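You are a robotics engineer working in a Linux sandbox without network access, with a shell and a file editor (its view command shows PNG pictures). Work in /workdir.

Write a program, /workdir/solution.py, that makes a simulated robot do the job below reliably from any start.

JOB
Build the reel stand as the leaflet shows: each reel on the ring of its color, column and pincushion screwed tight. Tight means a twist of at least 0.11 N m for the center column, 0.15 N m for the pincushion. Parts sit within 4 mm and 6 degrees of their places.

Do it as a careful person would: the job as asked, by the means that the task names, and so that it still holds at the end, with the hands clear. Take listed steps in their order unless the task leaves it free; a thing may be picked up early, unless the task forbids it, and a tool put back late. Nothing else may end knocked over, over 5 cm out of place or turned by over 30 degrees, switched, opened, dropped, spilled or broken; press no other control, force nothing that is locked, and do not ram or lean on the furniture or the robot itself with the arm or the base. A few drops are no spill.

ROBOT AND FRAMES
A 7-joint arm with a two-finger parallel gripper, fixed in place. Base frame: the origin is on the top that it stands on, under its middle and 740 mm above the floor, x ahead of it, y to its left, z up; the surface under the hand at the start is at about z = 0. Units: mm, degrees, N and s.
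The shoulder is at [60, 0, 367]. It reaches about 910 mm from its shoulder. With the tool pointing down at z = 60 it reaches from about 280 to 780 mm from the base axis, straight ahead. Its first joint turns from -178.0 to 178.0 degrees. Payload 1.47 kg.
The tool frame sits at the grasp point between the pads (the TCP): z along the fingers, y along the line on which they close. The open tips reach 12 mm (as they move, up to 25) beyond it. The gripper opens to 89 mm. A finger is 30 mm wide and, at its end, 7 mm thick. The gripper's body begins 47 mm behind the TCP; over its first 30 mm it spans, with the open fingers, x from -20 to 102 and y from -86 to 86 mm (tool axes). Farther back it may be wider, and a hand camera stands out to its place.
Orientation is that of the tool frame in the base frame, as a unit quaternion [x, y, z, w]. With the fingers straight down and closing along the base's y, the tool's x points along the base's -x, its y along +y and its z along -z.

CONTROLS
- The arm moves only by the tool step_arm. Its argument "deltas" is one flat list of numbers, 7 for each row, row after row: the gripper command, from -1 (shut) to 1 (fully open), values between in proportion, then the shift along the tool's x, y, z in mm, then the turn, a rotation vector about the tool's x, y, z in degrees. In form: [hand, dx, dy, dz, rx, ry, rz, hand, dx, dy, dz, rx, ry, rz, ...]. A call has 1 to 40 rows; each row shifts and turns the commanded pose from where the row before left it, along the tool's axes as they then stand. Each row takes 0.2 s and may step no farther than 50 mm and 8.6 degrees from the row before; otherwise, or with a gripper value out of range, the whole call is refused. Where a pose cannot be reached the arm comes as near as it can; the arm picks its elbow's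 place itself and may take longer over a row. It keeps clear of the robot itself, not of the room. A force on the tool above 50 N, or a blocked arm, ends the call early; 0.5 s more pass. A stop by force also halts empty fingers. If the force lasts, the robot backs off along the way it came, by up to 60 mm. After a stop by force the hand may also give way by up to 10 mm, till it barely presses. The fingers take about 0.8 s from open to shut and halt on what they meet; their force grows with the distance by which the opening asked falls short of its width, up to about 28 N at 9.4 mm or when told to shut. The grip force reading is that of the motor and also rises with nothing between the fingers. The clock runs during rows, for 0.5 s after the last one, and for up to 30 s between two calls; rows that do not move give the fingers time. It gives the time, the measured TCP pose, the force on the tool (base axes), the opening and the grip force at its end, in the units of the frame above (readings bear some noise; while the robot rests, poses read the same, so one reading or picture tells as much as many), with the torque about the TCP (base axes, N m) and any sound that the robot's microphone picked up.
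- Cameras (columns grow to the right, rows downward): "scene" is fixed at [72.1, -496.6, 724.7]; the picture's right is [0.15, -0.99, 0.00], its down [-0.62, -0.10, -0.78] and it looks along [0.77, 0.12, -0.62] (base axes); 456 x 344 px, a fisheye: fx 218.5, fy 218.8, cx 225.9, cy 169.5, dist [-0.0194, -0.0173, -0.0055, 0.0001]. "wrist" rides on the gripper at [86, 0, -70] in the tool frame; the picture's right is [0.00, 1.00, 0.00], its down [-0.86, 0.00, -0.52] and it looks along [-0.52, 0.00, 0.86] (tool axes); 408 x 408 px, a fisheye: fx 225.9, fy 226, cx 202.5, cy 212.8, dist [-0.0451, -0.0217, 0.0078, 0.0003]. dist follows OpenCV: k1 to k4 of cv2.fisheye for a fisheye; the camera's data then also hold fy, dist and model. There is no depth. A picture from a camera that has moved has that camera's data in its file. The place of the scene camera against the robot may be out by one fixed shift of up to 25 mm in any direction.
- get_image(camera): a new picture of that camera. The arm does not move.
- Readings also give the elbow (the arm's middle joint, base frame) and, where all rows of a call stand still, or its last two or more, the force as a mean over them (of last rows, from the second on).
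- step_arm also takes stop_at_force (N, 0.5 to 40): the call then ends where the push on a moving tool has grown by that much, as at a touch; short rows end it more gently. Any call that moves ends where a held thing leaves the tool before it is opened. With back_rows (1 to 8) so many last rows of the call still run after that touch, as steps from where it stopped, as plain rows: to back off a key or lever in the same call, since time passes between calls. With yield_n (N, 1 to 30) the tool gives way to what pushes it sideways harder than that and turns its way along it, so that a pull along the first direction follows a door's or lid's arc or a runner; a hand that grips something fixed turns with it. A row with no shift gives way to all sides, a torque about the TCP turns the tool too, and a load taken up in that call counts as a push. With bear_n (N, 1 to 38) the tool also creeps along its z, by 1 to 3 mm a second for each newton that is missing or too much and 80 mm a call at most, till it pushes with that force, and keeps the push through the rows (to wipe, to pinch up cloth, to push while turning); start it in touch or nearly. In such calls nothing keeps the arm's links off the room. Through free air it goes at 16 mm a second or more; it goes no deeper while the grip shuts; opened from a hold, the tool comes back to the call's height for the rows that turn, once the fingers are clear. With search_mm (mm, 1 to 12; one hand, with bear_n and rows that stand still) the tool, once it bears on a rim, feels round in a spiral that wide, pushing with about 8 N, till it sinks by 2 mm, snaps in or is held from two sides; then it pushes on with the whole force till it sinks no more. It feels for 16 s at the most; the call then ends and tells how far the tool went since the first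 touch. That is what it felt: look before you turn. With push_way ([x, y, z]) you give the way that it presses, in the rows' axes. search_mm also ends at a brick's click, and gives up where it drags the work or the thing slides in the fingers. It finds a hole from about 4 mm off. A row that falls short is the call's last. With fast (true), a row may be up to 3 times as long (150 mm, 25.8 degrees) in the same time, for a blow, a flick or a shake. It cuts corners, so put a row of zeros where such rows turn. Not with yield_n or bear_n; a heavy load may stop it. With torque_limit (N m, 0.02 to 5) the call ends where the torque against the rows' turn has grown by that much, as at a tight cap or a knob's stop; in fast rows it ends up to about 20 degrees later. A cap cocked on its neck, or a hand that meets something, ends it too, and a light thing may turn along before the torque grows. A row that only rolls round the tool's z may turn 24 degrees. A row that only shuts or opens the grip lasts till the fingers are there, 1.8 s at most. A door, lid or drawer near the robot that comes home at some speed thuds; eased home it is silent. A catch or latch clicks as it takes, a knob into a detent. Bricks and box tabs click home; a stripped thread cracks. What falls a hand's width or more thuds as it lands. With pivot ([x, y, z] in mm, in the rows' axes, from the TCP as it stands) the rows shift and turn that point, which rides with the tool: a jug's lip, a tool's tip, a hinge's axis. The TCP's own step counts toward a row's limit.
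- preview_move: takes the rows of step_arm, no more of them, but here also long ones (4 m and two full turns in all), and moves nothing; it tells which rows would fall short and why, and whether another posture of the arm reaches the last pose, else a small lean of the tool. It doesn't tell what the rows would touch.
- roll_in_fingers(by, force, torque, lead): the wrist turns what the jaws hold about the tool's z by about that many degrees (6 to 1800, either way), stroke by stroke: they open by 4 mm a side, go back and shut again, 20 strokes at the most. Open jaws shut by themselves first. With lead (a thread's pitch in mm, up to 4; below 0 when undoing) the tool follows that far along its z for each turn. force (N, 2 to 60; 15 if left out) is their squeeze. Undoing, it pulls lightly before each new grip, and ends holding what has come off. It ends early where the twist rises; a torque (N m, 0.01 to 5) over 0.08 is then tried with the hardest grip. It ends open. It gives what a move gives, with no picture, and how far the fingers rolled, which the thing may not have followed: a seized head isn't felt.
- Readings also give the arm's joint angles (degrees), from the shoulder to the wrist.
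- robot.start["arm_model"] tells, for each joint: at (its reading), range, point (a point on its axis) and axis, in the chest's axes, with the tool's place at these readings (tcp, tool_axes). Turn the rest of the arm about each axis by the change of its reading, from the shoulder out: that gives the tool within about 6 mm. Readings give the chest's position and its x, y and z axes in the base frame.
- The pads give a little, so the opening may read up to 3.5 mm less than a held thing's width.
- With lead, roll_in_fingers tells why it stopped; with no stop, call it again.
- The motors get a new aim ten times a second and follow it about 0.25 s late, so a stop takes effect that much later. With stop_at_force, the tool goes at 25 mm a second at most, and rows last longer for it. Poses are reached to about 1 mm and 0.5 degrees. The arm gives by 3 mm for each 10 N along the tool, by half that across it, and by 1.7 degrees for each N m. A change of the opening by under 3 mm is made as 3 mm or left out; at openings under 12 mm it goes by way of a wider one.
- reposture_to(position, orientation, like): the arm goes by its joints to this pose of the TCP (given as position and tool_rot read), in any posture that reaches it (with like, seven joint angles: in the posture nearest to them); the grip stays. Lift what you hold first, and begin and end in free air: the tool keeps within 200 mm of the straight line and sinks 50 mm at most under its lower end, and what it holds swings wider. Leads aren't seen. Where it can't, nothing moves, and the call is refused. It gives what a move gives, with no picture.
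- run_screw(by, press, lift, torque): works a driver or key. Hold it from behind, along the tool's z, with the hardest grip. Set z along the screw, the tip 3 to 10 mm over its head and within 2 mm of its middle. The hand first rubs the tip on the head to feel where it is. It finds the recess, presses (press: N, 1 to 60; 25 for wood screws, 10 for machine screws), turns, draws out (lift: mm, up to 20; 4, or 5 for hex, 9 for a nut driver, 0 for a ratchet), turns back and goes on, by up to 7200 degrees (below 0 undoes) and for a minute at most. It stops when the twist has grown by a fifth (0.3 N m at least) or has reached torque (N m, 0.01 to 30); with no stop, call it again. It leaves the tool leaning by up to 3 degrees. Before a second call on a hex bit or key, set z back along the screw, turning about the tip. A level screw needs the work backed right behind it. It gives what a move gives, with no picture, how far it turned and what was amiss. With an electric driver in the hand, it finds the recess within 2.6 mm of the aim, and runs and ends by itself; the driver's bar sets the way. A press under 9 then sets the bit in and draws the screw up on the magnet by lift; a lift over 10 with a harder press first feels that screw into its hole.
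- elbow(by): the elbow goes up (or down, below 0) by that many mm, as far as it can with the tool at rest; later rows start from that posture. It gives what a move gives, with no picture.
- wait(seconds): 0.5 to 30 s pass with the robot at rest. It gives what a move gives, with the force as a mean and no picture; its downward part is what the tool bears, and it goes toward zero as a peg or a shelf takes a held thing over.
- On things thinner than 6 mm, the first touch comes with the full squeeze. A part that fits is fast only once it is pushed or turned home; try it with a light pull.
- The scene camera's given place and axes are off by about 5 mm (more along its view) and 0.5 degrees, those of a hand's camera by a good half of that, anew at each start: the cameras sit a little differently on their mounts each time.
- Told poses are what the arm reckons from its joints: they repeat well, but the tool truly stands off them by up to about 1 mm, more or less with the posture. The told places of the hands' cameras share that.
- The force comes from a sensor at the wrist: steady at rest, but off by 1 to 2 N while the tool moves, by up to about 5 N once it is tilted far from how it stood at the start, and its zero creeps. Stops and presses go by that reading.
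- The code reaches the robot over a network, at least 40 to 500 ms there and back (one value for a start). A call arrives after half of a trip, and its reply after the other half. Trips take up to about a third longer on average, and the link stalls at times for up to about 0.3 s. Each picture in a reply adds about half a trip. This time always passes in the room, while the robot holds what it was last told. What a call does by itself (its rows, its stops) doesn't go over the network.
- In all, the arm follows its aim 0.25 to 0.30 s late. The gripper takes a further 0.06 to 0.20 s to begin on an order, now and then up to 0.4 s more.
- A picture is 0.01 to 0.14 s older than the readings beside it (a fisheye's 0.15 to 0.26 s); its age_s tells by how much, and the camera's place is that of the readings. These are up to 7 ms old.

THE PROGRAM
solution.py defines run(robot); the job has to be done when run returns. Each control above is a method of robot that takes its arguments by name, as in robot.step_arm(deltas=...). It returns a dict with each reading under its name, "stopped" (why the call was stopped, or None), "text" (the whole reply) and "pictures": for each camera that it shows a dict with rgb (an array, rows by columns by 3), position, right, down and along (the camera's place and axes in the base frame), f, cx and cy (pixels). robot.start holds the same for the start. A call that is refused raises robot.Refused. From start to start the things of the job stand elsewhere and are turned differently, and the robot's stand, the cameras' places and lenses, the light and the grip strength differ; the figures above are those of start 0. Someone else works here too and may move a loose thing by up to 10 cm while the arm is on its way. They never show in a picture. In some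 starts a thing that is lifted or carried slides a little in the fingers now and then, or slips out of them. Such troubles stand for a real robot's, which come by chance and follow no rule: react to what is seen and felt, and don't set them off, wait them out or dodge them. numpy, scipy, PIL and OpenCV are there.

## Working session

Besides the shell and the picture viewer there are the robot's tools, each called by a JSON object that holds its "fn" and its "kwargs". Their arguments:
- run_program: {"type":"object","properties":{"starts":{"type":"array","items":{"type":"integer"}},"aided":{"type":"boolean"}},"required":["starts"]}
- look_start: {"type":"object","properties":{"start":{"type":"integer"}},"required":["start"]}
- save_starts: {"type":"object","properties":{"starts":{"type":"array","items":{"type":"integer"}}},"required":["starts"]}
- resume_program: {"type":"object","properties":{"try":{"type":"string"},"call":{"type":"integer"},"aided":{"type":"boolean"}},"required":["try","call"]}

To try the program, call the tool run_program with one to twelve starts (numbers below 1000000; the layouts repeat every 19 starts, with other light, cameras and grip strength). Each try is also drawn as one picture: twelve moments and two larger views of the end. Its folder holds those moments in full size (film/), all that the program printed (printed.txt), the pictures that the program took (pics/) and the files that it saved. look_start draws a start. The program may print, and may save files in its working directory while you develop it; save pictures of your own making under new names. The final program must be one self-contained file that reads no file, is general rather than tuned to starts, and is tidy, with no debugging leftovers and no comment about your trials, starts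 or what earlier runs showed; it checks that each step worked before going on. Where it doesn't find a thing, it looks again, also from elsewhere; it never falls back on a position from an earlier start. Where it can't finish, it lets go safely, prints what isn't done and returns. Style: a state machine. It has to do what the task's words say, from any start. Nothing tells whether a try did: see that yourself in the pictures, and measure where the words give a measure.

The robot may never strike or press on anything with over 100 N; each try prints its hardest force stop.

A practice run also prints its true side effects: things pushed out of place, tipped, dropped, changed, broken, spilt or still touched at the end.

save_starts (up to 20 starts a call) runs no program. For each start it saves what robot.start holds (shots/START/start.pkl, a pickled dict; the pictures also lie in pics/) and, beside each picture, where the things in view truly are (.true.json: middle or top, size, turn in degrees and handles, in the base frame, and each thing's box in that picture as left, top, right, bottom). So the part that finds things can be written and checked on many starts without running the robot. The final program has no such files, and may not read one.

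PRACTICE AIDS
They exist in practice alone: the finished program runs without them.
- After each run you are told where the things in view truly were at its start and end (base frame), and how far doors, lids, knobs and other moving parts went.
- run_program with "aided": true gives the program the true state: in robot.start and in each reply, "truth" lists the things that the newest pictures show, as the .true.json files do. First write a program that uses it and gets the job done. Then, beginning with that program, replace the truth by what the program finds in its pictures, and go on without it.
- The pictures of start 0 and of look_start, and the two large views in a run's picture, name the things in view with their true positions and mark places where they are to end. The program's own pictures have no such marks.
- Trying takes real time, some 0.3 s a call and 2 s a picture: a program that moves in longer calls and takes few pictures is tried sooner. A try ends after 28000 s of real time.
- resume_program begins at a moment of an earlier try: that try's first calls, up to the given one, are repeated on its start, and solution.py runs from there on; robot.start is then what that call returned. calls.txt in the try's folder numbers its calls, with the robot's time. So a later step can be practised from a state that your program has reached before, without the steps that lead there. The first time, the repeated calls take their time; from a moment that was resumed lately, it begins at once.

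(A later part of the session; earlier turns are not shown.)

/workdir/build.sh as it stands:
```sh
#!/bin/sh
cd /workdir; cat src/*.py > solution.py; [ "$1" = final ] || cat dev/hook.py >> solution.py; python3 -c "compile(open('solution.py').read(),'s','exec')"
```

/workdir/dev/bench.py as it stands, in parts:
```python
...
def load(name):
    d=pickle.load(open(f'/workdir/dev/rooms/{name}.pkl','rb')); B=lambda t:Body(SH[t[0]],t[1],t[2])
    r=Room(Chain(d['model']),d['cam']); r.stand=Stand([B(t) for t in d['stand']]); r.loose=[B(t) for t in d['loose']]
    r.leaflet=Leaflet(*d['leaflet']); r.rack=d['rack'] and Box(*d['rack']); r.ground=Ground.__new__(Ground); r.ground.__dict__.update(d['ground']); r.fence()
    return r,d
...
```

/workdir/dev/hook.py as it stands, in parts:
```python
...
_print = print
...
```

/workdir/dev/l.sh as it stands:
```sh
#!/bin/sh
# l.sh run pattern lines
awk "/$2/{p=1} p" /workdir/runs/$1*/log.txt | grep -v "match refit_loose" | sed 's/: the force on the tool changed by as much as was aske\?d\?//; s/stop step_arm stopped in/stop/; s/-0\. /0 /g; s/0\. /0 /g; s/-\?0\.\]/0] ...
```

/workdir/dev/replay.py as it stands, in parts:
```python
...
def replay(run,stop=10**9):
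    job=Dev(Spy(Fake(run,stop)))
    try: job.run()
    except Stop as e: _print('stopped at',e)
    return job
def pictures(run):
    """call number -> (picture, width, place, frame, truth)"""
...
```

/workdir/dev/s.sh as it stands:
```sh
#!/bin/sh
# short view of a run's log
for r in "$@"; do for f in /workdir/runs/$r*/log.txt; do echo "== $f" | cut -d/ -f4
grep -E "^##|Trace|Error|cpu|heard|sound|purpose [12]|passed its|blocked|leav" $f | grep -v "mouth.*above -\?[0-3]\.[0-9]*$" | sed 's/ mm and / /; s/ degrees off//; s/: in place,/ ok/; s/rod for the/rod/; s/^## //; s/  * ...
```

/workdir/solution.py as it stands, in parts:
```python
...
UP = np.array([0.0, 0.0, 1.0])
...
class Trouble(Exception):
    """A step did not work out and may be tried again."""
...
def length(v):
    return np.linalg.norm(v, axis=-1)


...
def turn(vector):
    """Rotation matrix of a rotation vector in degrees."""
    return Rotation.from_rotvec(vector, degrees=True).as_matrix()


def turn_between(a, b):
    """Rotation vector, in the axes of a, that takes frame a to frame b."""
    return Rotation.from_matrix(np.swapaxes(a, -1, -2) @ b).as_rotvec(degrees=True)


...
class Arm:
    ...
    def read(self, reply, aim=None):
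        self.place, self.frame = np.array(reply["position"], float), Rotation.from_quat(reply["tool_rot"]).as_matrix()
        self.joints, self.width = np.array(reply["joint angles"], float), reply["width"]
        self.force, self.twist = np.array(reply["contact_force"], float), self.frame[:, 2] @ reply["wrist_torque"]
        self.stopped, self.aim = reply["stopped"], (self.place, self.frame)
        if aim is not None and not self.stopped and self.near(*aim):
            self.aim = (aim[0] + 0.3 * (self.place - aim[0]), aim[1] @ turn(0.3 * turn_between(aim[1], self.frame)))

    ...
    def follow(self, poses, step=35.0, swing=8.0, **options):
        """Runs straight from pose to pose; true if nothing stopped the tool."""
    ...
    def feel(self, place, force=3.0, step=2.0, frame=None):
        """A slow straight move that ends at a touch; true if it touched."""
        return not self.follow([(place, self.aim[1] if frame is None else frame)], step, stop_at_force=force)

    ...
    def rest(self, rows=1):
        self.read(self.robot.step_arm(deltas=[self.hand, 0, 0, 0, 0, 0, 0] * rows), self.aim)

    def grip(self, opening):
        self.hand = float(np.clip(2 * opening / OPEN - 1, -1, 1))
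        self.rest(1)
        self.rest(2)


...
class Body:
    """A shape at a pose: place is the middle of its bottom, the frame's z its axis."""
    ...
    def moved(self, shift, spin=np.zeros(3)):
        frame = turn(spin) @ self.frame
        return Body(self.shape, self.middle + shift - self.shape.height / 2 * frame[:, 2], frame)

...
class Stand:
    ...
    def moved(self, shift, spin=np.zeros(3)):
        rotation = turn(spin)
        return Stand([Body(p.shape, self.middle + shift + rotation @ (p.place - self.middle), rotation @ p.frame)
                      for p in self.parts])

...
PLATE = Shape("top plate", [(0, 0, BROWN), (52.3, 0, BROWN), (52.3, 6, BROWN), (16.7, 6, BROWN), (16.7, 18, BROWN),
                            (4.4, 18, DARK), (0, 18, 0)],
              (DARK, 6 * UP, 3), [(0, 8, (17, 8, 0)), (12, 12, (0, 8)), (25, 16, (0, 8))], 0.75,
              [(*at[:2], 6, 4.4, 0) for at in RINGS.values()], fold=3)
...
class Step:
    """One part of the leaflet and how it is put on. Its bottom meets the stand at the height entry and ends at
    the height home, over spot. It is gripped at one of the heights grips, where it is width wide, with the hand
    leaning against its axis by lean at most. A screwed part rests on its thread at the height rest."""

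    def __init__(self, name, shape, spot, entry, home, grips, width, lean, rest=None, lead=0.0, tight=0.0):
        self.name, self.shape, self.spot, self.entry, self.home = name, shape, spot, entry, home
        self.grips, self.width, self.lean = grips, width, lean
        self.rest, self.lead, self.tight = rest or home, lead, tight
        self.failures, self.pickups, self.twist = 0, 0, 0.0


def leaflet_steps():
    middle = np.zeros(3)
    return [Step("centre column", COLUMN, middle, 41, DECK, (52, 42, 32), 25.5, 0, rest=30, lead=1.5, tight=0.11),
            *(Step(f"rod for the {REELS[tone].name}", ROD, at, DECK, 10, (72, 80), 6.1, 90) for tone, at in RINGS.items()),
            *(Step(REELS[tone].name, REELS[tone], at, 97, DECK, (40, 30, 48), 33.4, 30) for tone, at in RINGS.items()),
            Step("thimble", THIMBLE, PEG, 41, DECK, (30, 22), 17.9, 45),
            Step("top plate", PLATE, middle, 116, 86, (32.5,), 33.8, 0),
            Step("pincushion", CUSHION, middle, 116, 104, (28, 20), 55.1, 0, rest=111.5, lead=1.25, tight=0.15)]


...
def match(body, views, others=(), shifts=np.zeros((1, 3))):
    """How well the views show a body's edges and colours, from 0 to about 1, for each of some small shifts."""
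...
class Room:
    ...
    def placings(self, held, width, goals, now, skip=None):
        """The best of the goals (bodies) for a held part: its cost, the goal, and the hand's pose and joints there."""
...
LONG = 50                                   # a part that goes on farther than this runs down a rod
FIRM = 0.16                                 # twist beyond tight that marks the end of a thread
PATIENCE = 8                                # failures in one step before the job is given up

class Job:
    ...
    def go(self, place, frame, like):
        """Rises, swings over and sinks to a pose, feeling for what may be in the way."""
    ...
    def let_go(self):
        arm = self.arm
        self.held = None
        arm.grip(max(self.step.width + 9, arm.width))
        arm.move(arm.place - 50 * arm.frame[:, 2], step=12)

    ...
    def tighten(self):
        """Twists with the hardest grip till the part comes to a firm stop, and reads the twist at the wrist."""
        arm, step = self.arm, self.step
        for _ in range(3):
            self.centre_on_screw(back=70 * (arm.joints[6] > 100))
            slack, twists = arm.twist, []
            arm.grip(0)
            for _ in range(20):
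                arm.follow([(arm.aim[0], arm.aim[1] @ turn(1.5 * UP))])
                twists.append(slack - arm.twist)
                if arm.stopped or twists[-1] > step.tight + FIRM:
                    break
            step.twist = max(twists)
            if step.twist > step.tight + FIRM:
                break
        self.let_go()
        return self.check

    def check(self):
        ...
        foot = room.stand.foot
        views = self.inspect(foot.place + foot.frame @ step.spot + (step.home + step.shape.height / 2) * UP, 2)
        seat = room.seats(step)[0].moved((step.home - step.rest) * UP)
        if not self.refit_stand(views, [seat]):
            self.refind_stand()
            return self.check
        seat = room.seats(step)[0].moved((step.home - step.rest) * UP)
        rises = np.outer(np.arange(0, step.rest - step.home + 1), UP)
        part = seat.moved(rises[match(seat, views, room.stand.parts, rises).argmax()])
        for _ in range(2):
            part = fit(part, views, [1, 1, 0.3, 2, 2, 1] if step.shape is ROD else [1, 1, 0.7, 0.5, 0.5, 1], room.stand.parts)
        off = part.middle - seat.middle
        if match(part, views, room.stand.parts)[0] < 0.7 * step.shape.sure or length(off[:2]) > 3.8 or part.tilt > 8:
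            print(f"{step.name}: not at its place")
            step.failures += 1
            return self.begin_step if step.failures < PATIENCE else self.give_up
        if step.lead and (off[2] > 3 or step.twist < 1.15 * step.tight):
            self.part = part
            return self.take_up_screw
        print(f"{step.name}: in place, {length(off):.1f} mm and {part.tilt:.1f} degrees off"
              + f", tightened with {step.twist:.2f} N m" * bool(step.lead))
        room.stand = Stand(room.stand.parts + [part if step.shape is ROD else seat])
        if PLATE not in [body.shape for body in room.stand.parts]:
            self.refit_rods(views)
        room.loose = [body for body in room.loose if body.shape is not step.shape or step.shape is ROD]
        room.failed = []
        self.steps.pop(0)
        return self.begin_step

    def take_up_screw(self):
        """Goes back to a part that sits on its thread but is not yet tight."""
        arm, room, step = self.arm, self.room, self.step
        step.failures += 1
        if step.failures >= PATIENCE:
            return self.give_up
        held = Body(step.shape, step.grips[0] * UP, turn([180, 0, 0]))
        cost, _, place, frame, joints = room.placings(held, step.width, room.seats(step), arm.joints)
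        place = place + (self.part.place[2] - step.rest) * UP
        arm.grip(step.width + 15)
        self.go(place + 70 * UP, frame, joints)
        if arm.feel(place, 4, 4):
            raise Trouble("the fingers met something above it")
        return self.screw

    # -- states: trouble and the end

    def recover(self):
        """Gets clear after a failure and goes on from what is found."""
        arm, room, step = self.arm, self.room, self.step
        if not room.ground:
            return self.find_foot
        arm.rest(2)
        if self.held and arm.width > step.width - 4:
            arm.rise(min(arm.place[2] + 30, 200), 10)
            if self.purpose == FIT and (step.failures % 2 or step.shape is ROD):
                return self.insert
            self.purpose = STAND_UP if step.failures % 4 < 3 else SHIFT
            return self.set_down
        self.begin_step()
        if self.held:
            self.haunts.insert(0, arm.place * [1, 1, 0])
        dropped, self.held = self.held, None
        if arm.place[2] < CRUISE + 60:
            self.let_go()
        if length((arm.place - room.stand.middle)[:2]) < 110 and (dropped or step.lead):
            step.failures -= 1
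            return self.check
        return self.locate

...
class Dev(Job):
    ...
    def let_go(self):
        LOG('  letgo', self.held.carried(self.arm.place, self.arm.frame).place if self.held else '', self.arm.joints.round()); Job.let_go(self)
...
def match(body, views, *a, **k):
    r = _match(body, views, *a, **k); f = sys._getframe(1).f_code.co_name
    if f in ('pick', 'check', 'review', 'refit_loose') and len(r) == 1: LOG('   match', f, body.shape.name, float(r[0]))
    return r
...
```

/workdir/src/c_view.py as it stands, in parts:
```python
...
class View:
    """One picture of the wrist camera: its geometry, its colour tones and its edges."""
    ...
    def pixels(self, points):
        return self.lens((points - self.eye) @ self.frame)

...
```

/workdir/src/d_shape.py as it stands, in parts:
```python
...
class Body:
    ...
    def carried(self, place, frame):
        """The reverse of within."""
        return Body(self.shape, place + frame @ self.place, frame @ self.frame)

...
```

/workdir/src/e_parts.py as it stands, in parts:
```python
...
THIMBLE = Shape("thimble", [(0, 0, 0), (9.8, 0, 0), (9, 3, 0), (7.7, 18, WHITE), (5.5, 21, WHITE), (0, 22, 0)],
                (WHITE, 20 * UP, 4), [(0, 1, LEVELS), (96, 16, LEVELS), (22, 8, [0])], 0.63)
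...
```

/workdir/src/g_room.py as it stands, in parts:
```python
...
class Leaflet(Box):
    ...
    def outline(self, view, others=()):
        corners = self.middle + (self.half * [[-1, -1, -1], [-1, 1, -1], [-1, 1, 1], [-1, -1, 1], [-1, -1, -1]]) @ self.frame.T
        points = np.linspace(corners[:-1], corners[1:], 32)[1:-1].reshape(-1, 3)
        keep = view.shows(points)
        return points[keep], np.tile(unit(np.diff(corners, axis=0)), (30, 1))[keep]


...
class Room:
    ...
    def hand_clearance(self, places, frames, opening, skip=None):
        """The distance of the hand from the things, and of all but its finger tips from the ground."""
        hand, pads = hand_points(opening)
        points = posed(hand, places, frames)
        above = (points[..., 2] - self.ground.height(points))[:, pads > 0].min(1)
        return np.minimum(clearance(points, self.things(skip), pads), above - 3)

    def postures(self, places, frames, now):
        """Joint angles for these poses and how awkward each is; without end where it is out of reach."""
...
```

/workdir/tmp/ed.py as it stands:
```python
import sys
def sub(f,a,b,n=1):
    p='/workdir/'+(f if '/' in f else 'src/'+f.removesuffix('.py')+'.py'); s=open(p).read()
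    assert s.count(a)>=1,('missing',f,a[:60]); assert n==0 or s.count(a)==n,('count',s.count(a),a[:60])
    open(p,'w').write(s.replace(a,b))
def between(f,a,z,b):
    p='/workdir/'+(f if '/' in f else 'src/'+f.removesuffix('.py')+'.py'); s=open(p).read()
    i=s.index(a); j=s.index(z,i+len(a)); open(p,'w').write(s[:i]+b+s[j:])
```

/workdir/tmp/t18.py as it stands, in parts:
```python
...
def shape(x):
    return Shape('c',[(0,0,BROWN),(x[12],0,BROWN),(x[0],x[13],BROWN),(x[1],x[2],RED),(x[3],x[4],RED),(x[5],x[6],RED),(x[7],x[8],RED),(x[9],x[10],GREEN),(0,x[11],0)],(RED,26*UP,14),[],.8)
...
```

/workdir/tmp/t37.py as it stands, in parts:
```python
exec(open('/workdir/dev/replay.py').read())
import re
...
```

```bash
cd /workdir/tmp && export OMP_NUM_THREADS=1 OPENBLAS_NUM_THREADS=1 && cat > e44.py <<'E'
from ed import *
sub('e_parts','''A screwed part rests on its thread at the height rest."""

    def __init__(self, name, shape, spot, entry, home, grips, width, lean, rest=None, lead=0.0, tight=0.0):''',
'''A screwed part rests on its thread at the height rest; it needs the
    twist tight, and is twisted up to firm, so that it is at the end of its thread."""

    def __init__(self, name, shape, spot, entry, home, grips, width, lean, rest=None, lead=0.0, tight=0.0, firm=0.0):''')
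sub('e_parts','self.rest, self.lead, self.tight = rest or home, lead, tight','self.rest, self.lead, self.tight, self.firm = rest or home, lead, tight, firm')
sub('e_parts','tight=0.11','tight=0.11, firm=0.36')
sub('e_parts','tight=0.15','tight=0.15, firm=0.28')
sub('h_job','FIRM = 0.16                                 # twist beyond tight that marks the end of a thread\n','')
sub('h_job','step.tight + FIRM','step.firm',2)
sub('h_job','''        part = seat.moved(rises[match(seat, views, room.stand.parts, rises).argmax()])
''','''        spin = max(range(-15, 16) if step.shape.fold else [0], key=lambda s: match(seat.moved(0, s * UP), views)[0])
        part = seat.moved(rises[match(seat, views, room.stand.parts, rises).argmax()], spin * UP)
''')
sub('h_job','''        if step.lead and (off[2] > 3 or step.twist < 1.15 * step.tight):
            self.part = part
            return self.take_up_screw
''','''        if abs(spin) > 2 + step.failures // 3 or step.lead and (off[2] > 3 or step.twist < 1.15 * step.tight):
            self.part = part
            return self.take_up
''')
between('h_job','    def take_up_screw(self):','    # -- states: trouble','''    def take_up(self):
        """Goes back to a part that is on the stand, but not yet tight or not square with the foot."""
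        arm, room, step, part = self.arm, self.room, self.step, self.part
        step.failures += 1
        if step.failures >= PATIENCE:
            return self.give_up
        held, seat = Body(step.shape, step.grips[0] * UP, turn([180, 0, 0])), room.seats(step)[0]
        seats = [seat.moved((part.place[2] - step.rest) * UP, spin * UP) for spin in range(0, 360, 20)]
        cost, _, place, frame, joints = room.placings(held, step.width, seats, arm.joints)
        if cost == np.inf:
            raise Trouble("the hand has no room at the stand")
        arm.grip(step.width + 15)
        self.go(place + 70 * UP, frame, joints)
        if arm.feel(place, 4, 4):
            raise Trouble("the fingers met something above it")
        if step.lead:
            return self.screw
        arm.grip(0)
        arm.follow([(arm.aim[0], turn(turn_between(part.frame, seat.frame)[2] * UP) @ arm.aim[1])], swing=1.5)
        self.let_go()
        return self.check

''')
sub('h_job','''        if length((arm.place - room.stand.middle)[:2]) < 110 and (dropped or step.lead):''','''        if length((arm.place - room.stand.middle)[:2]) < 110 and (dropped or step.lead or step.shape is PLATE):''')
E
python e44.py; cd ..; ./build.sh; python -c "import ast;ast.parse(open('solution.py').read())"
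```

```text
(no output)
```

{"fn": "run_program", "kwargs": {"starts": [14,17,1,3,18,12], "aided": true}}

```text
start 14: the program ran to its end; ended at 1734 s after 974 calls; force stops 0; side effects: none; picture: runs/027_start14/film.png
truly, at the start (base frame, mm): brass rod middle [280.0, 510.0, 52.0], turned 90.0 degrees; cotton reel middle [174.0, 466.0, 31.0], turned -152.0 degrees; brass rod middle [280.0, 460.0, 52.0], turned 90.0 degrees; cotton reel middle [241.0, 390.0, 31.0], turned -136.0 degrees; brass rod middle [280.0, 410.0, 52.0], turned 90.0 degrees; cotton reel middle [215.0, 584.0, 17.0], turned -173.0 degrees; top plate middle [250.0, -55.0, 26.0], turned -90.0 degrees; thimble middle [178.0, -5.0, 19.0], turned 90.0 degrees; center column middle [373.0, -11.0, 13.0], turned 144.0 degrees; pincushion middle [357.0, 86.0, 28.0], turned 11.0 degrees; stand foot middle [230.0, 230.0, 21.0], turned -90.0 degrees; reel board middle [240.0, 460.0, 16.0], turned -90.0 degrees; top parts board middle [250.0, -10.0, 9.0], turned -90.0 degrees; stand leaflet middle [505.0, -8.0, 133.0], turned -94.0 degrees; small neck band middle [400.0, 548.0, 2.0], its own corners [[365.0, 468.0, 1.0], [431.0, 468.0, 1.0], [434.0, 469.0, 2.0], [367.0, 468.0, 3.0]], 56% lying open
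truly, at the end (base frame, mm): brass rod middle [209.0, 195.0, 54.0], turned 159.0 degrees; cotton reel middle [208.0, 266.0, 49.0], turned -23.0 degrees; cotton reel middle [271.0, 230.0, 49.0], turned -142.0 degrees; brass rod middle [270.0, 230.0, 54.0], turned -21.0 degrees; cotton reel middle [209.0, 195.0, 49.0], turned -105.0 degrees; top plate middle [230.0, 229.0, 95.0], turned 31.0 degrees; thimble middle [164.0, 229.0, 37.0], turned 12.0 degrees; center column middle [229.0, 229.0, 71.0], turned 144.0 degrees; pincushion middle [229.0, 229.0, 127.0], turned -176.0 degrees; stand foot middle [229.0, 229.0, 21.0], turned -90.0 degrees; top parts board middle [250.0, -10.0, 9.0], turned -90.0 degrees; stand leaflet middle [505.0, -8.0, 133.0], turned -94.0 degrees; reel board middle [240.0, 460.0, 16.0], turned -90.0 degrees
The reel stand is built.

start 17: the program ran to its end; ended at 1490 s after 784 calls; force stops 0; side effects: none; picture: runs/027_start17/film.png
truly, at the start (base frame, mm): brass rod middle [637.0, 141.0, 52.0], turned 36.0 degrees; cotton reel middle [541.0, 191.0, 31.0], turned 71.0 degrees; brass rod middle [597.0, 111.0, 52.0], turned 36.0 degrees; cotton reel middle [691.0, 173.0, 27.0], turned 65.0 degrees; brass rod middle [557.0, 82.0, 52.0], turned 36.0 degrees; cotton reel middle [530.0, 266.0, 23.0], turned 151.0 degrees; top plate middle [196.0, -206.0, 26.0], turned -145.0 degrees; thimble middle [196.0, -119.0, 19.0], turned 35.0 degrees; center column middle [294.0, -239.0, 21.0], turned 30.0 degrees; pincushion middle [264.0, -103.0, 31.0], turned 35.0 degrees; stand foot middle [396.0, 0.0, 21.0], turned -135.0 degrees; reel board middle [573.0, 143.0, 16.0], turned -144.0 degrees; small neck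 band middle [741.0, 104.0, 2.0], its own corners [[660.0, 73.0, 1.0], [706.0, 25.0, 1.0], [709.0, 24.0, 2.0], [661.0, 70.0, 3.0]], 56% lying open
truly, at the end (base frame, mm): cotton reel middle [405.0, 39.0, 49.0], turned 56.0 degrees; brass rod middle [405.0, 39.0, 54.0], turned 32.0 degrees; cotton reel middle [356.0, -10.0, 49.0], turned -164.0 degrees; top plate middle [395.0, 0.0, 95.0], turned -134.0 degrees; thimble middle [349.0, 46.0, 37.0], turned 172.0 degrees; center column middle [395.0, 0.0, 71.0], turned 154.0 degrees; pincushion middle [395.0, 0.0, 127.0], turned -38.0 degrees; stand foot middle [395.0, 0.0, 21.0], turned -135.0 degrees; reel board middle [573.0, 144.0, 16.0], turned -144.0 degrees; top parts board middle [233.0, -180.0, 9.0], turned -145.0 degrees; stand leaflet middle [397.0, -378.0, 133.0], turned -132.0 degrees; small neck band middle [741.0, 104.0, 2.0], its own corners [[660.0, 73.0, 1.0], [706.0, 25.0, 1.0], [709.0, 24.0, 2.0], [661.0, 70.0, 3.0]], 56% lying open
The reel stand is built.

start 1: the program ran to its end; ended at 1456 s after 763 calls; force stops 0; side effects: none; picture: runs/027_start1/film.png
truly, at the start (base frame, mm): brass rod middle [700.0, 233.0, 52.0], turned 45.0 degrees; cotton reel middle [641.0, 364.0, 23.0], turned 175.0 degrees; brass rod middle [665.0, 198.0, 52.0], turned 45.0 degrees; cotton reel middle [755.0, 211.0, 23.0], turned -109.0 degrees; brass rod middle [629.0, 162.0, 52.0], turned 45.0 degrees; cotton reel middle [708.0, 319.0, 27.0], turned 179.0 degrees; top plate middle [280.0, -124.0, 26.0], turned -126.0 degrees; thimble middle [251.0, -41.0, 19.0], turned 54.0 degrees; center column middle [363.0, -216.0, 13.0], turned 138.0 degrees; pincushion middle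 [311.0, -4.0, 31.0], turned 54.0 degrees; stand foot middle [467.0, 71.0, 21.0], turned -135.0 degrees; top parts board middle [307.0, -87.0, 9.0], turned -126.0 degrees; stand leaflet middle [466.0, -309.0, 133.0], turned -136.0 degrees; reel board middle [636.0, 226.0, 16.0], turned -135.0 degrees
truly, at the end (base frame, mm): cotton reel middle [477.0, 111.0, 49.0], turned 109.0 degrees; cotton reel middle [428.0, 60.0, 49.0], turned 149.0 degrees; top plate middle [466.0, 70.0, 95.0], turned -134.0 degrees; thimble middle [421.0, 117.0, 37.0], turned -168.0 degrees; pincushion middle [466.0, 70.0, 127.0], turned -60.0 degrees; stand foot middle [466.0, 70.0, 21.0], turned -135.0 degrees; reel board middle [636.0, 226.0, 16.0], turned -135.0 degrees; top parts board middle [307.0, -87.0, 9.0], turned -126.0 degrees; stand leaflet middle [466.0, -309.0, 133.0], turned -136.0 degrees; small neck band middle [812.0, 175.0, 2.0], its own corners [[731.0, 143.0, 1.0], [777.0, 96.0, 1.0], [780.0, 95.0, 2.0], [732.0, 141.0, 3.0]], 56% lying open
The reel stand is built.

start 3: the program ran to its end; ended at 1072 s after 795 calls; force stops 0; side effects: none; picture: runs/027_start3/film.png
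truly, at the start (base frame, mm): brass rod middle [615.0, 187.0, 52.0], turned 41.0 degrees; cotton reel middle [460.0, 271.0, 23.0], turned 23.0 degrees; brass rod middle [578.0, 154.0, 52.0], turned 41.0 degrees; cotton reel middle [508.0, 155.0, 31.0], turned -27.0 degrees; brass rod middle [540.0, 121.0, 52.0], turned 41.0 degrees; cotton reel middle [506.0, 337.0, 23.0], turned 56.0 degrees; top plate middle [173.0, -180.0, 26.0], turned -135.0 degrees; thimble middle [158.0, -94.0, 19.0], turned 45.0 degrees; center column middle [321.0, -119.0, 21.0], turned 174.0 degrees; pincushion middle [223.0, -67.0, 31.0], turned 45.0 degrees; stand foot middle [361.0, 35.0, 21.0], turned -135.0 degrees; reel board middle [551.0, 184.0, 16.0], turned -139.0 degrees; small neck band middle [705.0, 139.0, 2.0], its own corners [[625.0, 108.0, 1.0], [671.0, 61.0, 1.0], [673.0, 60.0, 2.0], [626.0, 106.0, 3.0]], 56% lying open
truly, at the end (base frame, mm): brass rod middle [320.0, 25.0, 54.0], turned 126.0 degrees; cotton reel middle [371.0, 75.0, 49.0], turned 158.0 degrees; brass rod middle [371.0, 75.0, 54.0], turned 39.0 degrees; cotton reel middle [389.0, 5.0, 49.0], turned -20.0 degrees; brass rod middle [389.0, 5.0, 54.0], turned -32.0 degrees; cotton reel middle [321.0, 25.0, 49.0], turned -76.0 degrees; top plate middle [173.0, -189.0, 26.0], turned -140.0 degrees; thimble middle [323.0, 62.0, 37.0], turned -174.0 degrees; center column middle [360.0, 35.0, 71.0], turned -76.0 degrees; pincushion middle [223.0, -67.0, 31.0], turned 45.0 degrees; stand foot middle [360.0, 35.0, 21.0], turned -135.0 degrees; reel board middle [551.0, 184.0, 16.0], turned -139.0 degrees; top parts board middle [205.0, -149.0, 9.0], turned -135.0 degrees
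Not done: thimble, top plate, pincushion.

start 18: the program ran to its end; ended at 1177 s after 1137 calls; force stops 0; side effects: none; picture: runs/027_start18/film.png
truly, at the start (base frame, mm): brass rod middle [678.0, -332.0, 52.0], turned 6.0 degrees; cotton reel middle [621.0, -226.0, 31.0], turned -75.0 degrees; brass rod middle [629.0, -337.0, 52.0], turned 6.0 degrees; cotton reel middle [511.0, -336.0, 23.0], turned -88.0 degrees; brass rod middle [579.0, -342.0, 52.0], turned 6.0 degrees; cotton reel middle [708.0, -278.0, 31.0], turned -140.0 degrees; top plate middle [94.0, -315.0, 26.0], turned -176.0 degrees; thimble middle [139.0, -240.0, 19.0], turned 4.0 degrees; center column middle [183.0, -367.0, 21.0], turned 4.0 degrees; pincushion middle [206.0, -263.0, 31.0], turned 4.0 degrees; stand foot middle [380.0, -280.0, 21.0], turned 180.0 degrees; reel board middle [625.0, -297.0, 16.0], turned -174.0 degrees; small neck band middle [697.0, -450.0, 2.0], its own corners [[618.0, -415.0, 1.0], [617.0, -481.0, 1.0], [618.0, -484.0, 2.0], [618.0, -418.0, 3.0]], 56% lying open
truly, at the end (base frame, mm): brass rod middle [531.0, -122.0, 3.0], turned -16.0 degrees; cotton reel middle [621.0, -226.0, 31.0], turned -75.0 degrees; brass rod middle [418.0, -256.0, 53.0], turned -15.0 degrees; cotton reel middle [511.0, -336.0, 23.0], turned -88.0 degrees; brass rod middle [379.0, -320.0, 54.0], turned 45.0 degrees; cotton reel middle [708.0, -278.0, 31.0], turned -140.0 degrees; top plate middle [94.0, -315.0, 26.0], turned -176.0 degrees; thimble middle [139.0, -240.0, 19.0], turned 4.0 degrees; center column middle [379.0, -279.0, 71.0], turned 166.0 degrees; pincushion middle [206.0, -263.0, 31.0], turned 4.0 degrees; stand foot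 middle [379.0, -279.0, 21.0], turned 180.0 degrees; reel board middle [624.0, -297.0, 16.0], turned -174.0 degrees; small neck band middle [697.0, -450.0, 2.0], its own corners [[618.0, -415.0, 1.0], [617.0, -481.0, 1.0], [618.0, -484.0, 2.0], [618.0, -418.0, 3.0]], 56% lying open
Not done: rod for the red reel, rod for the blue reel, green reel, red reel, blue reel, thimble, top plate, pincushion.

start 12: the program ran to its end; ended at 1414 s after 811 calls; force stops 0; side effects: none; picture: runs/027_start12/film.png
truly, at the start (base frame, mm): brass rod middle [560.0, -330.0, 52.0], turned 0.0 degrees; cotton reel middle [511.0, -172.0, 23.0], turned 178.0 degrees; brass rod middle [510.0, -330.0, 52.0], turned 0.0 degrees; cotton reel middle [436.0, -186.0, 17.0], turned -171.0 degrees; brass rod middle [460.0, -330.0, 52.0], turned 0.0 degrees; cotton reel middle [504.0, -276.0, 31.0], turned -132.0 degrees; top plate middle [-1.0, -308.0, 26.0], turned 179.0 degrees; thimble middle [50.0, -237.0, 19.0], turned -1.0 degrees; center column middle [249.0, -407.0, 13.0], turned -89.0 degrees; pincushion middle [115.0, -265.0, 31.0], turned -1.0 degrees; reel board middle [510.0, -290.0, 16.0], turned -180.0 degrees; stand foot middle [280.0, -280.0, 21.0], turned 180.0 degrees; grey cardigan middle [809.0, -245.0, 28.0], its own corners (two of the hem, then the upper outer ends) [[883.0, -253.0, 3.0], [730.0, -315.0, 3.0], [754.0, -244.0, 5.0], [811.0, -188.0, 2.0]], the middle of its top edge [836.0, -303.0, 2.0], 16% lying open; small neck band middle [597.0, -450.0, 2.0], its own corners [[518.0, -415.0, 1.0], [517.0, -481.0, 1.0], [518.0, -484.0, 2.0], [518.0, -418.0, 3.0]], 56% lying open
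truly, at the end (base frame, mm): cotton reel middle [315.0, -259.0, 49.0], turned -53.0 degrees; brass rod middle [315.0, -258.0, 54.0], turned -5.0 degrees; cotton reel middle [281.0, -321.0, 49.0], turned 18.0 degrees; cotton reel middle [243.0, -261.0, 49.0], turned -61.0 degrees; top plate middle [280.0, -281.0, 95.0], turned -179.0 degrees; thimble middle [281.0, -215.0, 37.0], turned 120.0 degrees; center column middle [280.0, -280.0, 71.0], turned 99.0 degrees; pincushion middle [280.0, -280.0, 127.0], turned -161.0 degrees; stand foot middle [280.0, -280.0, 21.0], turned 180.0 degrees; reel board middle [510.0, -290.0, 16.0], turned -180.0 degrees; top parts board middle [44.0, -309.0, 9.0], turned 179.0 degrees; small neck band middle [597.0, -450.0, 2.0], its own corners [[518.0, -415.0, 1.0], [517.0, -481.0, 1.0], [518.0, -484.0, 2.0], [518.0, -418.0, 3.0]], 56% lying open
The reel stand is built.
```

```bash
cd /workdir/tmp; ../dev/s.sh 027; grep -c REFUSED ../runs/027*/log.txt | cut -d/ -f3-
```

```text
027_start1
P 2 [-31. 19. -3. 148. 4. 12. 95.];P 1 [ 36. 45. 3. 145. 1. -55. -3.];centre column ok, 0.34 N m;rod green reel ok;rod red reel ok;rod blue reel ok 2.1 5.0;green reel ok;red reel ok;blue reel ok;thimble ok;top plate ok;pincushion ok, 0.32 N m;The reel stand is built.;cpu 79;
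027_start12
P 2 [-64. 28. -0. 131. -0. 21. -64.];P 1 [-61. 47. 1. 134. 0. -46. -1.];centre column ok, 0.33 N m;rod green reel ok;rod red reel ok;rod blue reel ok;P 2 [ -28. 25. 1. 138. -0. 18. -126.];green reel ok;red reel ok;blue reel ok;thimble ok;top plate ok;pincushion ok, 0.40 N m;The reel stand is built.;cpu 84;
027_start14
P 2 [ -0. 11. -2. 161. -0. 8. -56.];P 1 [ 42. 45. 3. 150. 1. -60. -2.];heard: thud;centre column: the arm was stopped (the held thing left the tool; the commanded pose is no;SLID [ 0 0 11] left 3;SLID [ 1 0 -3] left 3;centre column ok, 0.38 N m;rod green reel ok;rod red reel ok;rod blue reel ok;green reel: it has moved;green reel ok;red reel ok;P 1 [ 57. 50. 12. 126. -14. -39. -25.];blue reel ok;P 1 [ 2. 2. -1. 172. -4. 36. -1.];thimble ok;P 1 [-18. -2. 2. 170. -0. 28. -0.];top plate: it slipped out of the fingers;P 1 [-20. -2. 3. 170. 0. 27. -1.];top plate ok;P 1 [ 12. 15. 3. 150. 0. 27. -145.];pincushion ok, 0.28 N m;The reel stand is built.;cpu 133;
027_start17
P 2 [-46. 14. 1. 156. -0. 10. 15.];P 1 [ 8. 39. 20. 120. 61. 39. -129.];centre column ok, 0.38 N m;rod green reel ok;rod red reel ok;rod blue reel ok;green reel: something is in the hand's way;3 green reel: the arm does not reach its goal;green reel ok;red reel ok;blue reel ok;thimble ok;top plate ok;P 1 [-26. 6. -0. 164. -4. 25. -3.];SLID [ 4 -1 11] left 2;pincushion ok, 0.30 N m;The reel stand is built.;cpu 91;
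027_start18
P 2 [-72. 19. 0. 146. -1. 15. 16.];P 1 [ -36. 39. 19. 119. 62. 40. -129.];centre column ok, 0.37 N m;rod green reel ok;rod red reel: not at its place;rod red reel: it touched too early;3 rod red reel: it does not go on;2 rod red reel: it touched too early;3 rod red reel: it does not go on;Not done: rod red reel, rod for the blue reel, green reel, red reel, blue reel, thimble, t;cpu 75;
027_start3
P 2 [-18. 9. -6. 165. 1. 6. 71.];P 1 [ 1. 45. 2. 147. 1. -58. -1.];SLID [0 0 5] left 1;centre column ok, 0.37 N m;rod green reel ok;rod red reel ok;rod blue reel ok;green reel ok;red reel ok;blue reel ok;thimble: it has moved;BADFIT [-3 0 3];SLID [-4 -1 4] left 5;SLID [-4 -1 3] left 5;SLID [-4 -1 4] left 5;SLID [-5 0 4] left 6;SLID [-5 -1 4] left 6;SLID [-4 0 4] left 6;SLID [-4 -1 5] left 6;SLID [-4 -1 5] left 7;SLID [-5 0 5] left 7;SLID [-4 0 4] left 6;SLID [-5 0 5] left 7;SLID [-5 -1 5] left 7;SLID [-5 0 5] left 12;SLID [-8 0 9] left 12;SLID [-7 0 9] left 13;2 SLID [-7 0 11] left 13;SLID [-7 -1 11] left 13;SLID [-7 0 11] left 13;SLID [-7 -1 11] left 14;SLID [-7 -1 11] left 13;3 SLID [-7 0 11] left 13;SLID [-8 -1 11] left 14;SLID [-8 0 11] left 13;thimble: it does not go on;SLID [-7 0 11] left 5;thimble: there is no room to put it down;SLID [-2 0 4] left 5;thimble: there is no room to put it down;SLID [-3 -1 4] left 5;thimble: there is no room to put it down;SLID [-2 0 4] left 5;thimble: there is no room to put it down;SLID [-2 0 4] left 5;thimble: there is no room to put it down;SLID [-2 0 4] left 5;thimble: there is no room to put it down;SLID [-2 0 4] left 5;thimble: there is no room to put it down;SLID [-2 0 4] left 5;thimble: there is no room to put it down;SLID [-2 0 4] left 5;thimble: there is no room to put it down;SLID [-2 0 4] left 5;thimble: there is no room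 to put it down;SLID [-2 0 4] left 5;thimble: there is no room to put it down;Not done: thimble, top plate, pincushion.;cpu 100;
027_start1/log.txt:0
027_start12/log.txt:0
027_start14/log.txt:0
027_start17/log.txt:0
027_start18/log.txt:0
027_start3/log.txt:0
```

```bash
cd /workdir/tmp && ../dev/l.sh 027_start18 "pick rod for the red" 62
```

```text
[271 450s] pick rod for the red reel
 part [ 628.2 -336.8 51.2] T[ 0.2 0.2 -0.8] tilt 0/0
 match pick rod 0.61
 held [-0.5 0 28.7] 0.30 w 5.80 purpose 0 [-32. 52. 1. 75. -1. 53. -81.]
[283 468s] insert rod for the red reel
 inhand [ 0 0 0] [ 0 0 0] m 0.56 T[ 0.5 0.1 -0.7] tilt 0/0
 stand [-0.1 0.4] -0.30 m 1.01 True T[-0.2 -0.3 -0.4] tilt 0/0
 inhand [ 0 0 0] [0 0 0] m 0.44 T[ 0.6 -0.1 -0.8] tilt 0/0
 stand [ 0 -0.3] 0.10 m 1.00 True T[-0.2 -0.6 -0.4] tilt 0/0
 stop row 16 [ 415.1 -259.6 81.7] [-0.4 0.5 1. ] [-0.05, -0.08, -0.04] 5.80
 lower: mouth [0 0] above -0.55
 letgo [ 414.9 -259.7 9.4] [-37. 23. 0 135. 0 22. -67.]
[299 490s] check rod for the red reel
 stand [0.1 0 ] 0.10 m 0.96 True T[-0.1 -0.6 -0.4] tilt 0/0
 match check rod 0.35
 match check rod 0.68
## rod for the red reel: not at its place
[310 502s] begin_step rod for the red reel
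[310 502s] locate rod for the red reel
 find rod [(0.68, [678, -332, 51], 0)]
[323 521s] pick rod for the red reel
 part [ 677.8 -331.7 50.8] T[-0.2 0.3 -1.2] tilt 0/0
 match pick rod 0.67
 held [ 0.6 0 36.1] 0.00 w 6.10 purpose 0 [-29. 63. 1. 54. -1. 64. 98.]
[334 538s] insert rod for the red reel
 inhand [0 0 0] [0 0 0] m 0.53 T[-0.4 -0.3 0 ] tilt 0/0
 stand [-0.1 0.1] 0.10 m 0.95 True T[-0.2 -0.5 -0.4] tilt 0/0
 stop row 8 [ 414.5 -259.1 118.6] [-1.3 -0.4 0.7] [-0.03, -0.09, -0.04] 6.10
## rod for the red reel: it touched too early
[342 549s] recover rod for the red reel
[344 552s] insert rod for the red reel
 inhand [ 0 0 0] [0 0 0] m 0.60 T[ 0.7 0.5 -0.9] tilt 0/1
 stand [-0.2 -0.1] 0.00 m 0.96 True T[-0.3 -0.6 -0.4] tilt 0/0
 inhand [0 0 0] [0 0 0] m 0.53 T[ 0.9 0.7 -1. ] tilt 0/2
 stand [0.1 0.1] -0.00 m 0.97 True T[-0.2 -0.5 -0.4] tilt 0/0
 stop row 3 [ 415.2 -259. 118.6] [-1.8 -0.4 1. ] [-0.02, -0.04, -0.02] 6.10
 lower: mouth [0 0] above 29.03
 inhand [ 0 0 0] [ 0 0 0] m 0.53 T[ 0.7 0.4 -0.7] tilt 0/2
 stand [-0.1 -0.1] -0.00 m 0.97 True T[-0.3 -0.6 -0.4] tilt 0/0
 stop row 3 [ 414.9 -258.8 118.4] [-1.4 -0.4 1.3] [-0.02, -0.1, -0.02] 6.10
 lower: mouth [0 0] above 28.83
 inhand [0 0 0] [0 0 0] m 0.52 T[ 0.5 0.9 -0.7] tilt 0/2
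 stand [0.1 0.3] 0.00 m 0.97 True T[-0.2 -0.3 -0.4] tilt 0/0
 stop row 2 [ 415.7 -258.5 118.2] [-1.4 -0.5 1.2] [0.02, -0.07, -0.03] 6.10
 lower: mouth [1.4 0 ] above 28.64
 inhand [0 0 0] [0 0 0] m 0.50 T[ 1. 0.6 -0.6] tilt 0/3
 stand [-0.1 -0.1] 0.00 m 0.96 True T[-0.3 -0.5 -0.4] tilt 0/0
 inhand [ 0 0 0] [0 0 0] m 0.57 T[ 0.5 0.3 -0.6] tilt 0/2
 stand [0.2 0 ] -0.00 m 0.97 True T[-0.2 -0.4 -0.4] tilt 0/0
 stop row 2 [ 414.2 -257.5 118.4] [-0.6 -1. 0.9] [-0.05, -0.1, -0.04] 6.10
 lower: mouth [-1.1 0.8] above 28.83
 inhand [0 0 0] [ 0 0 0] m 0.57 T[ 0.8 1. -0.6] tilt 0/3
 stand [0 0] -0.10 m 0.97 True T[-0.2 -0.5 -0.4] tilt 0/0
 inhand [0 0 0] [0 0 0] m 0.53 T[ 0.7 0.6 -0.6] tilt 0/3
 stand [0 0.2] 0.00 m 0.96 True T[-0.2 -0.3 -0.4] tilt 0/0
 stop row 2 [ 415.2 -260 118.5] [-1.1 0.2 1.1] [0.0, -0.12, -0.03] 6.10
 lower: mouth [ 0.4 -1.3] above 28.93
 inhand [0 0 0] [0 0 0] m 0.54 T[ 0.9 0.6 -0.7] tilt 0/3
 stand [ 0 -0.1] 0.00 m 0.96 True T[-0.2 -0.3 -0.4] tilt 0/0
 inhand [0 0 0] [ 0 0 0] m 0.52 T[ 0.8 0.9 -0.8] tilt 0/3
 stand [-0.2 -0.3] 0.00 m 0.96 True T[-0.4 -0.6 -0.4] tilt 0/0
 stop row 2 [ 415.1 -257.5 118.4] [-0.7 -0.9 1.1] [-0.01, -0.11, -0.04] 6.10
```

```bash
cd /workdir/tmp && ../dev/l.sh 027_start3 "begin_step thimble" 50
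```

```text
[548 800s] begin_step thimble
[548 800s] locate thimble
 find thimble [(0.44, [-39, 353, 15], 94), (0.43, [18, 394, 17], 97), (0.37, [113, 358, 6], 96)]
[561 814s] locate thimble
[561 814s] seek thimble
 find thimble [(0.52, [12, 577, 37], 0), (0.45, [-54, 516, 37], 0), (0.44, [-6, 366, 35], 96)]
[570 825s] locate thimble
 find thimble [(0.49, [62, 682, 16], 96), (0.43, [-89, 599, 32], 96), (0.4, [-5, 484, 33], 96)]
[581 840s] locate thimble
[581 840s] seek thimble
 find thimble [(0.51, [162, -76, 10], 100), (0.49, [157, -95, 19], 0), (0.33, [160, -94, 34], 99)]
[593 856s] locate thimble
 find thimble [(0.58, [158, -95, 19], 0), (0.44, [183, -61, 12], 97), (0.42, [135, -113, 10], 100)]
[603 869s] pick thimble
 part [157.6 -95. 19. ] T[-0.4 -1. 0 ] tilt 0/0
 match pick thimble 0.30
## thimble: it has moved
[612 883s] recover thimble
 letgo [-32. 4. 1. 166. -14. 39. -4.]
[616 888s] locate thimble
 find thimble [(0.59, [157, -94, 19], 0), (0.34, [142, -112, 13], 97), (0.29, [168, -109, 34], 94)]
[629 899s] pick thimble
 part [157.3 -94.2 19. ] T[-0.7 -0.2 0 ] tilt 0/0
 match pick thimble 0.26
 held [10 0 17.3] 29.80 w 19.20 purpose 0 [-32. 4. -1. 163. -16. 42. -7.]
[642 920s] insert thimble
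## BADFIT [-3 0 3]
 inhand [ 3.4 0 -2. ] [ 0 3. 0] m 0.50 T[-1.5 4.2 0.9] tilt 3/3
 stand [0 0.6] 0.50 m 0.90 True T[ 0.8 0.1 -0.4] tilt 0/0
## SLID [-4 -1 4] left 5
 inhand [ 0 0 0] [0 0 0] m 0.44 T[-1.3 5.1 0.8] tilt 0/6
 stand [ 0.2 -0.2] 0.20 m 0.61 True T[ 1. -0.2 -0.4] tilt 0/0
 stop row 7 [315.9 78.2 74.1] [-0.4 0.9 0.1] [-0.12, -0.05, -0.03] 17.90
 lower: mouth [0 0] above 16.73
## SLID [-4 -1 3] left 5
 inhand [0 0 0] [0 0 0] m 0.43 T[-1.4 4.7 0.4] tilt 0/5
 stand [ 0.2 -0.2] -0.40 m 0.58 True T[ 1.2 -0.3 -0.4] tilt 0/0
 stop row 8 [316.8 77.8 74.3] [-0.5 1.1 0 ] [-0.15, -0.05, -0.04] 17.90
 lower: mouth [0 0] above 16.91
## SLID [-4 -1 4] left 5
 inhand [0 0 0] [0 0 0] m 0.27 T[-1.6 5.1 1. ] tilt 0/2
 stand [0 0.1] 0.00 m 0.57 True T[ 1.2 -0.3 -0.4] tilt 0/0
## SLID [-5 0 4] left 6
 inhand [0 0 0] [0 0 0] m 0.31 T[-2.6 5.6 1.1] tilt 0/1
 stand [-0.2 -0.1] 0.10 m 0.63 True T[ 1. -0.4 -0.4] tilt 0/0
 stop row 7 [318. 78. 73.5] [-0.4 1.2 -0.3] [-0.18, -0.05, -0.05] 17.90
 lower: mouth [1.4 0 ] above 16.15
## SLID [-5 -1 4] left 6
 inhand [ 0 0 0] [0 0 0] m 0.25 T[-2. 6. 0.7] tilt 0/4
 stand [0 0] 0.30 m 0.59 True T[ 1. -0.4 -0.4] tilt 0/0
```

```bash
cd /workdir/tmp && export OMP_NUM_THREADS=1 OPENBLAS_NUM_THREADS=1 && grep -n "set_down" ../runs/027_start3/log.txt | sed -n 3,4p; cat > t38.py <<'E'
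exec(open('/workdir/dev/replay.py').read())
import re
L=open('/workdir/runs/027_start3/log.txt').read(); n=int(re.findall(r'\[(\d+) \d+s\] set_down thimble',L)[0])
job=replay('027_start3',n+2); h=job.held; _print(h.place,h.axis,job.arm.width)
r=job.room; part=h.carried(job.arm.place,job.arm.frame); _print(part.tilt)
for purpose in (1,2):
    goals=r.goals(purpose,job.step,part); frames=np.array([g.frame@h.frame.T for g in goals]); places=np.array([g.place for g in goals])-frames@h.place
    j,c=r.postures(places,frames,job.arm.joints); gaps=r.hand_clearance(places,frames,job.step.width+9); _print(np.isfinite(c).sum(),gaps.max(),places[0],frames[0][:,2])
P=pictures('027_start3'); H=pickle.load(open('/workdir/runs/027_start3/held.pkl','rb')); H=[x for x in H if x[1]=='thimble']; ims=[]
for x in [H[0],H[1],H[3],H[16],H[-1]]:
    p=P[x[0]]; v=View(p[0],p[1],x[4]); b=Body(THIMBLE,x[2],x[3]).carried(p[2],p[3]); c=v.pixels(b.middle).astype(int)
    im=cv2.resize(np.clip(p[0]['rgb'][:,:,::-1]*1.3,0,255).astype(np.uint8),None,fx=4,fy=4,interpolation=cv2.INTER_CUBIC); raw=im.copy()
    for q in v.pixels(b.outline(v)[0]): cv2.circle(im,tuple((q*4+1.5).astype(int)),1,(0,0,255),-1)
    ims.append(np.vstack([a[c[1]*4-130:c[1]*4+130,c[0]*4-130:c[0]*4+130] for a in (raw,im)]))
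cv2.imwrite('m.png',np.hstack(ims))
E
python t38.py
```

```text
348:[758 1036s] set_down thimble
353:[762 1039s] set_down thimble
stopped at 760 step_arm
[21.6 -0.  20.5] [-0.9  0.  -0.4] 17.9
2.9659961186083996
33 -51.397695673157926 [391.3 269.8  27.6] [ 0.8  0.4 -0.4]
34 -45.4490251325766 [409.9 280.7  28.6] [-0.8 -0.5 -0.4]
```

View /workdir/tmp/m.png

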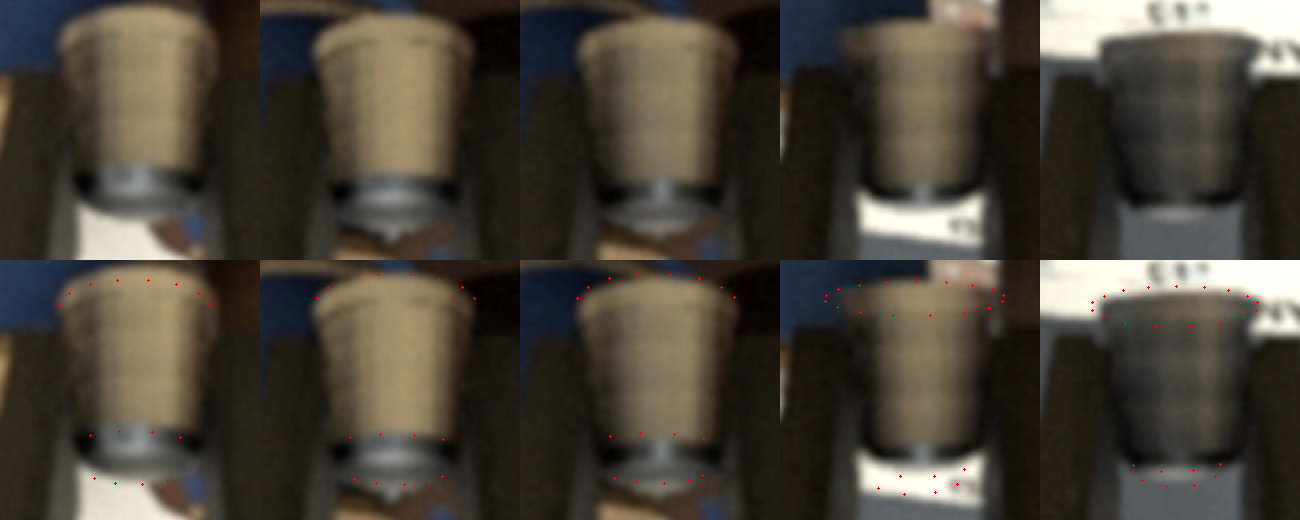

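```bash
cd /workdir/tmp && ../dev/l.sh 027_start17 "begin_step green reel" 30; ../dev/l.sh 027_start14 "begin_step top plate" 24
```

```text
[359 661s] begin_step green reel
[359 661s] locate green reel
 find green reel [(0.83, [691, 174, 27], 15)]
[369 676s] pick green reel
 part [691.3 174. 27.3] T[0.3 1. 0.3] tilt 15/16
## green reel: something is in the hand's way
[376 692s] recover green reel
 letgo [ 20 80 -7. 23. 2. 91. -24.]
## green reel: the arm does not reach its goal
[382 699s] recover green reel
 letgo [ 20 78. -7. 22. 1. 93. -24.]
## green reel: the arm does not reach its goal
[388 706s] recover green reel
 letgo [ 20 77. -6. 21. 0 95. -23.]
## green reel: the arm does not reach its goal
[394 713s] recover green reel
[395 714s] locate green reel
 find green reel [(0.85, [691, 174, 27], 15)]
[407 730s] pick green reel
 part [691.4 173.9 27.4] T[0.4 0.9 0.4] tilt 15/16
 match pick green reel 0.83
 held [ 0 0 16.7] 0.20 w 34.90 purpose 0 [20 75. -7. 38. 0 82. 6.]
[420 758s] insert green reel
 inhand [ 0 0 0] [0 0 0] m 0.83 T[ 0.6 -0.6 -0.2] tilt 0/2
 stand [0.1 0.4] -0.10 m 0.98 True T[ 0.7 0.4 -0.4] tilt 0/0
 inhand [0 0 0] [ 0 0 0] m 0.84 T[ 1. -0.9 0.4] tilt 0/2
 stand [-0.2 -0.2] 0.00 m 0.98 True T[ 0.5 0.2 -0.4] tilt 0/0
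 stop row 12 [424.4 -28.7 66.8] [ 0.5 -0.4 0.7] [-0.01, 0.0, 0.01] 34.90
 lower: mouth [-0.2 0.4] above 0.87
 letgo [424.4 -28.8 27.1] [ 0 18. -4. 150 5. 12. 46.]
[709 1169s] begin_step top plate
[709 1169s] locate top plate
 find top plate [(0.91, [250, -55, 26], 0)]
[721 1183s] pick top plate
 part [249.9 -54.9 26. ] T[-0.1 0.1 0 ] tilt 0/0
 match pick top plate 0.87
 held [ 7. 0 24.5] 15.40 w 30.00 purpose 1 [-18. -2. 2. 170 0 28. 0]
[733 1203s] set_down top plate
 stop row 1: the held thing left the tool; the commanded pose is [250.1 -55.2 86.3] [ 0.2 -0.1 0.5] [0.02, 0.01, 0.01] 0.00
## top plate: it slipped out of the fingers
[735 1204s] recover top plate
 letgo [-18. -2. 2. 170 0 28. 0]
[739 1210s] locate top plate
[739 1210s] seek top plate
 find top plate [(0.9, [250, -56, 26], 0), (0.49, [252, -89, 38], 27), (0.3, [311, 152, 18], 15)]
[752 1223s] locate top plate
 find top plate [(0.91, [251, -56, 26], 0)]
[761 1244s] pick top plate
 part [250.5 -56.1 26. ] T[-0.5 -0.1 0 ] tilt 0/0
 match pick top plate 0.86
 held [ 6.5 0 24. ] 15.20 w 32.40 purpose 1 [-20 -2. 3. 170 0 27. -1.]
[773 1263s] set_down top plate
 inhand [0 0 0] [0 0 -0.1] m 0.81 T[0.3 0 0.1] tilt 0/0
 inhand [ 0.1 0 0 ] [0 0 0] m 0.88 T[-0.1 0.2 0.4] tilt 0/0
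```

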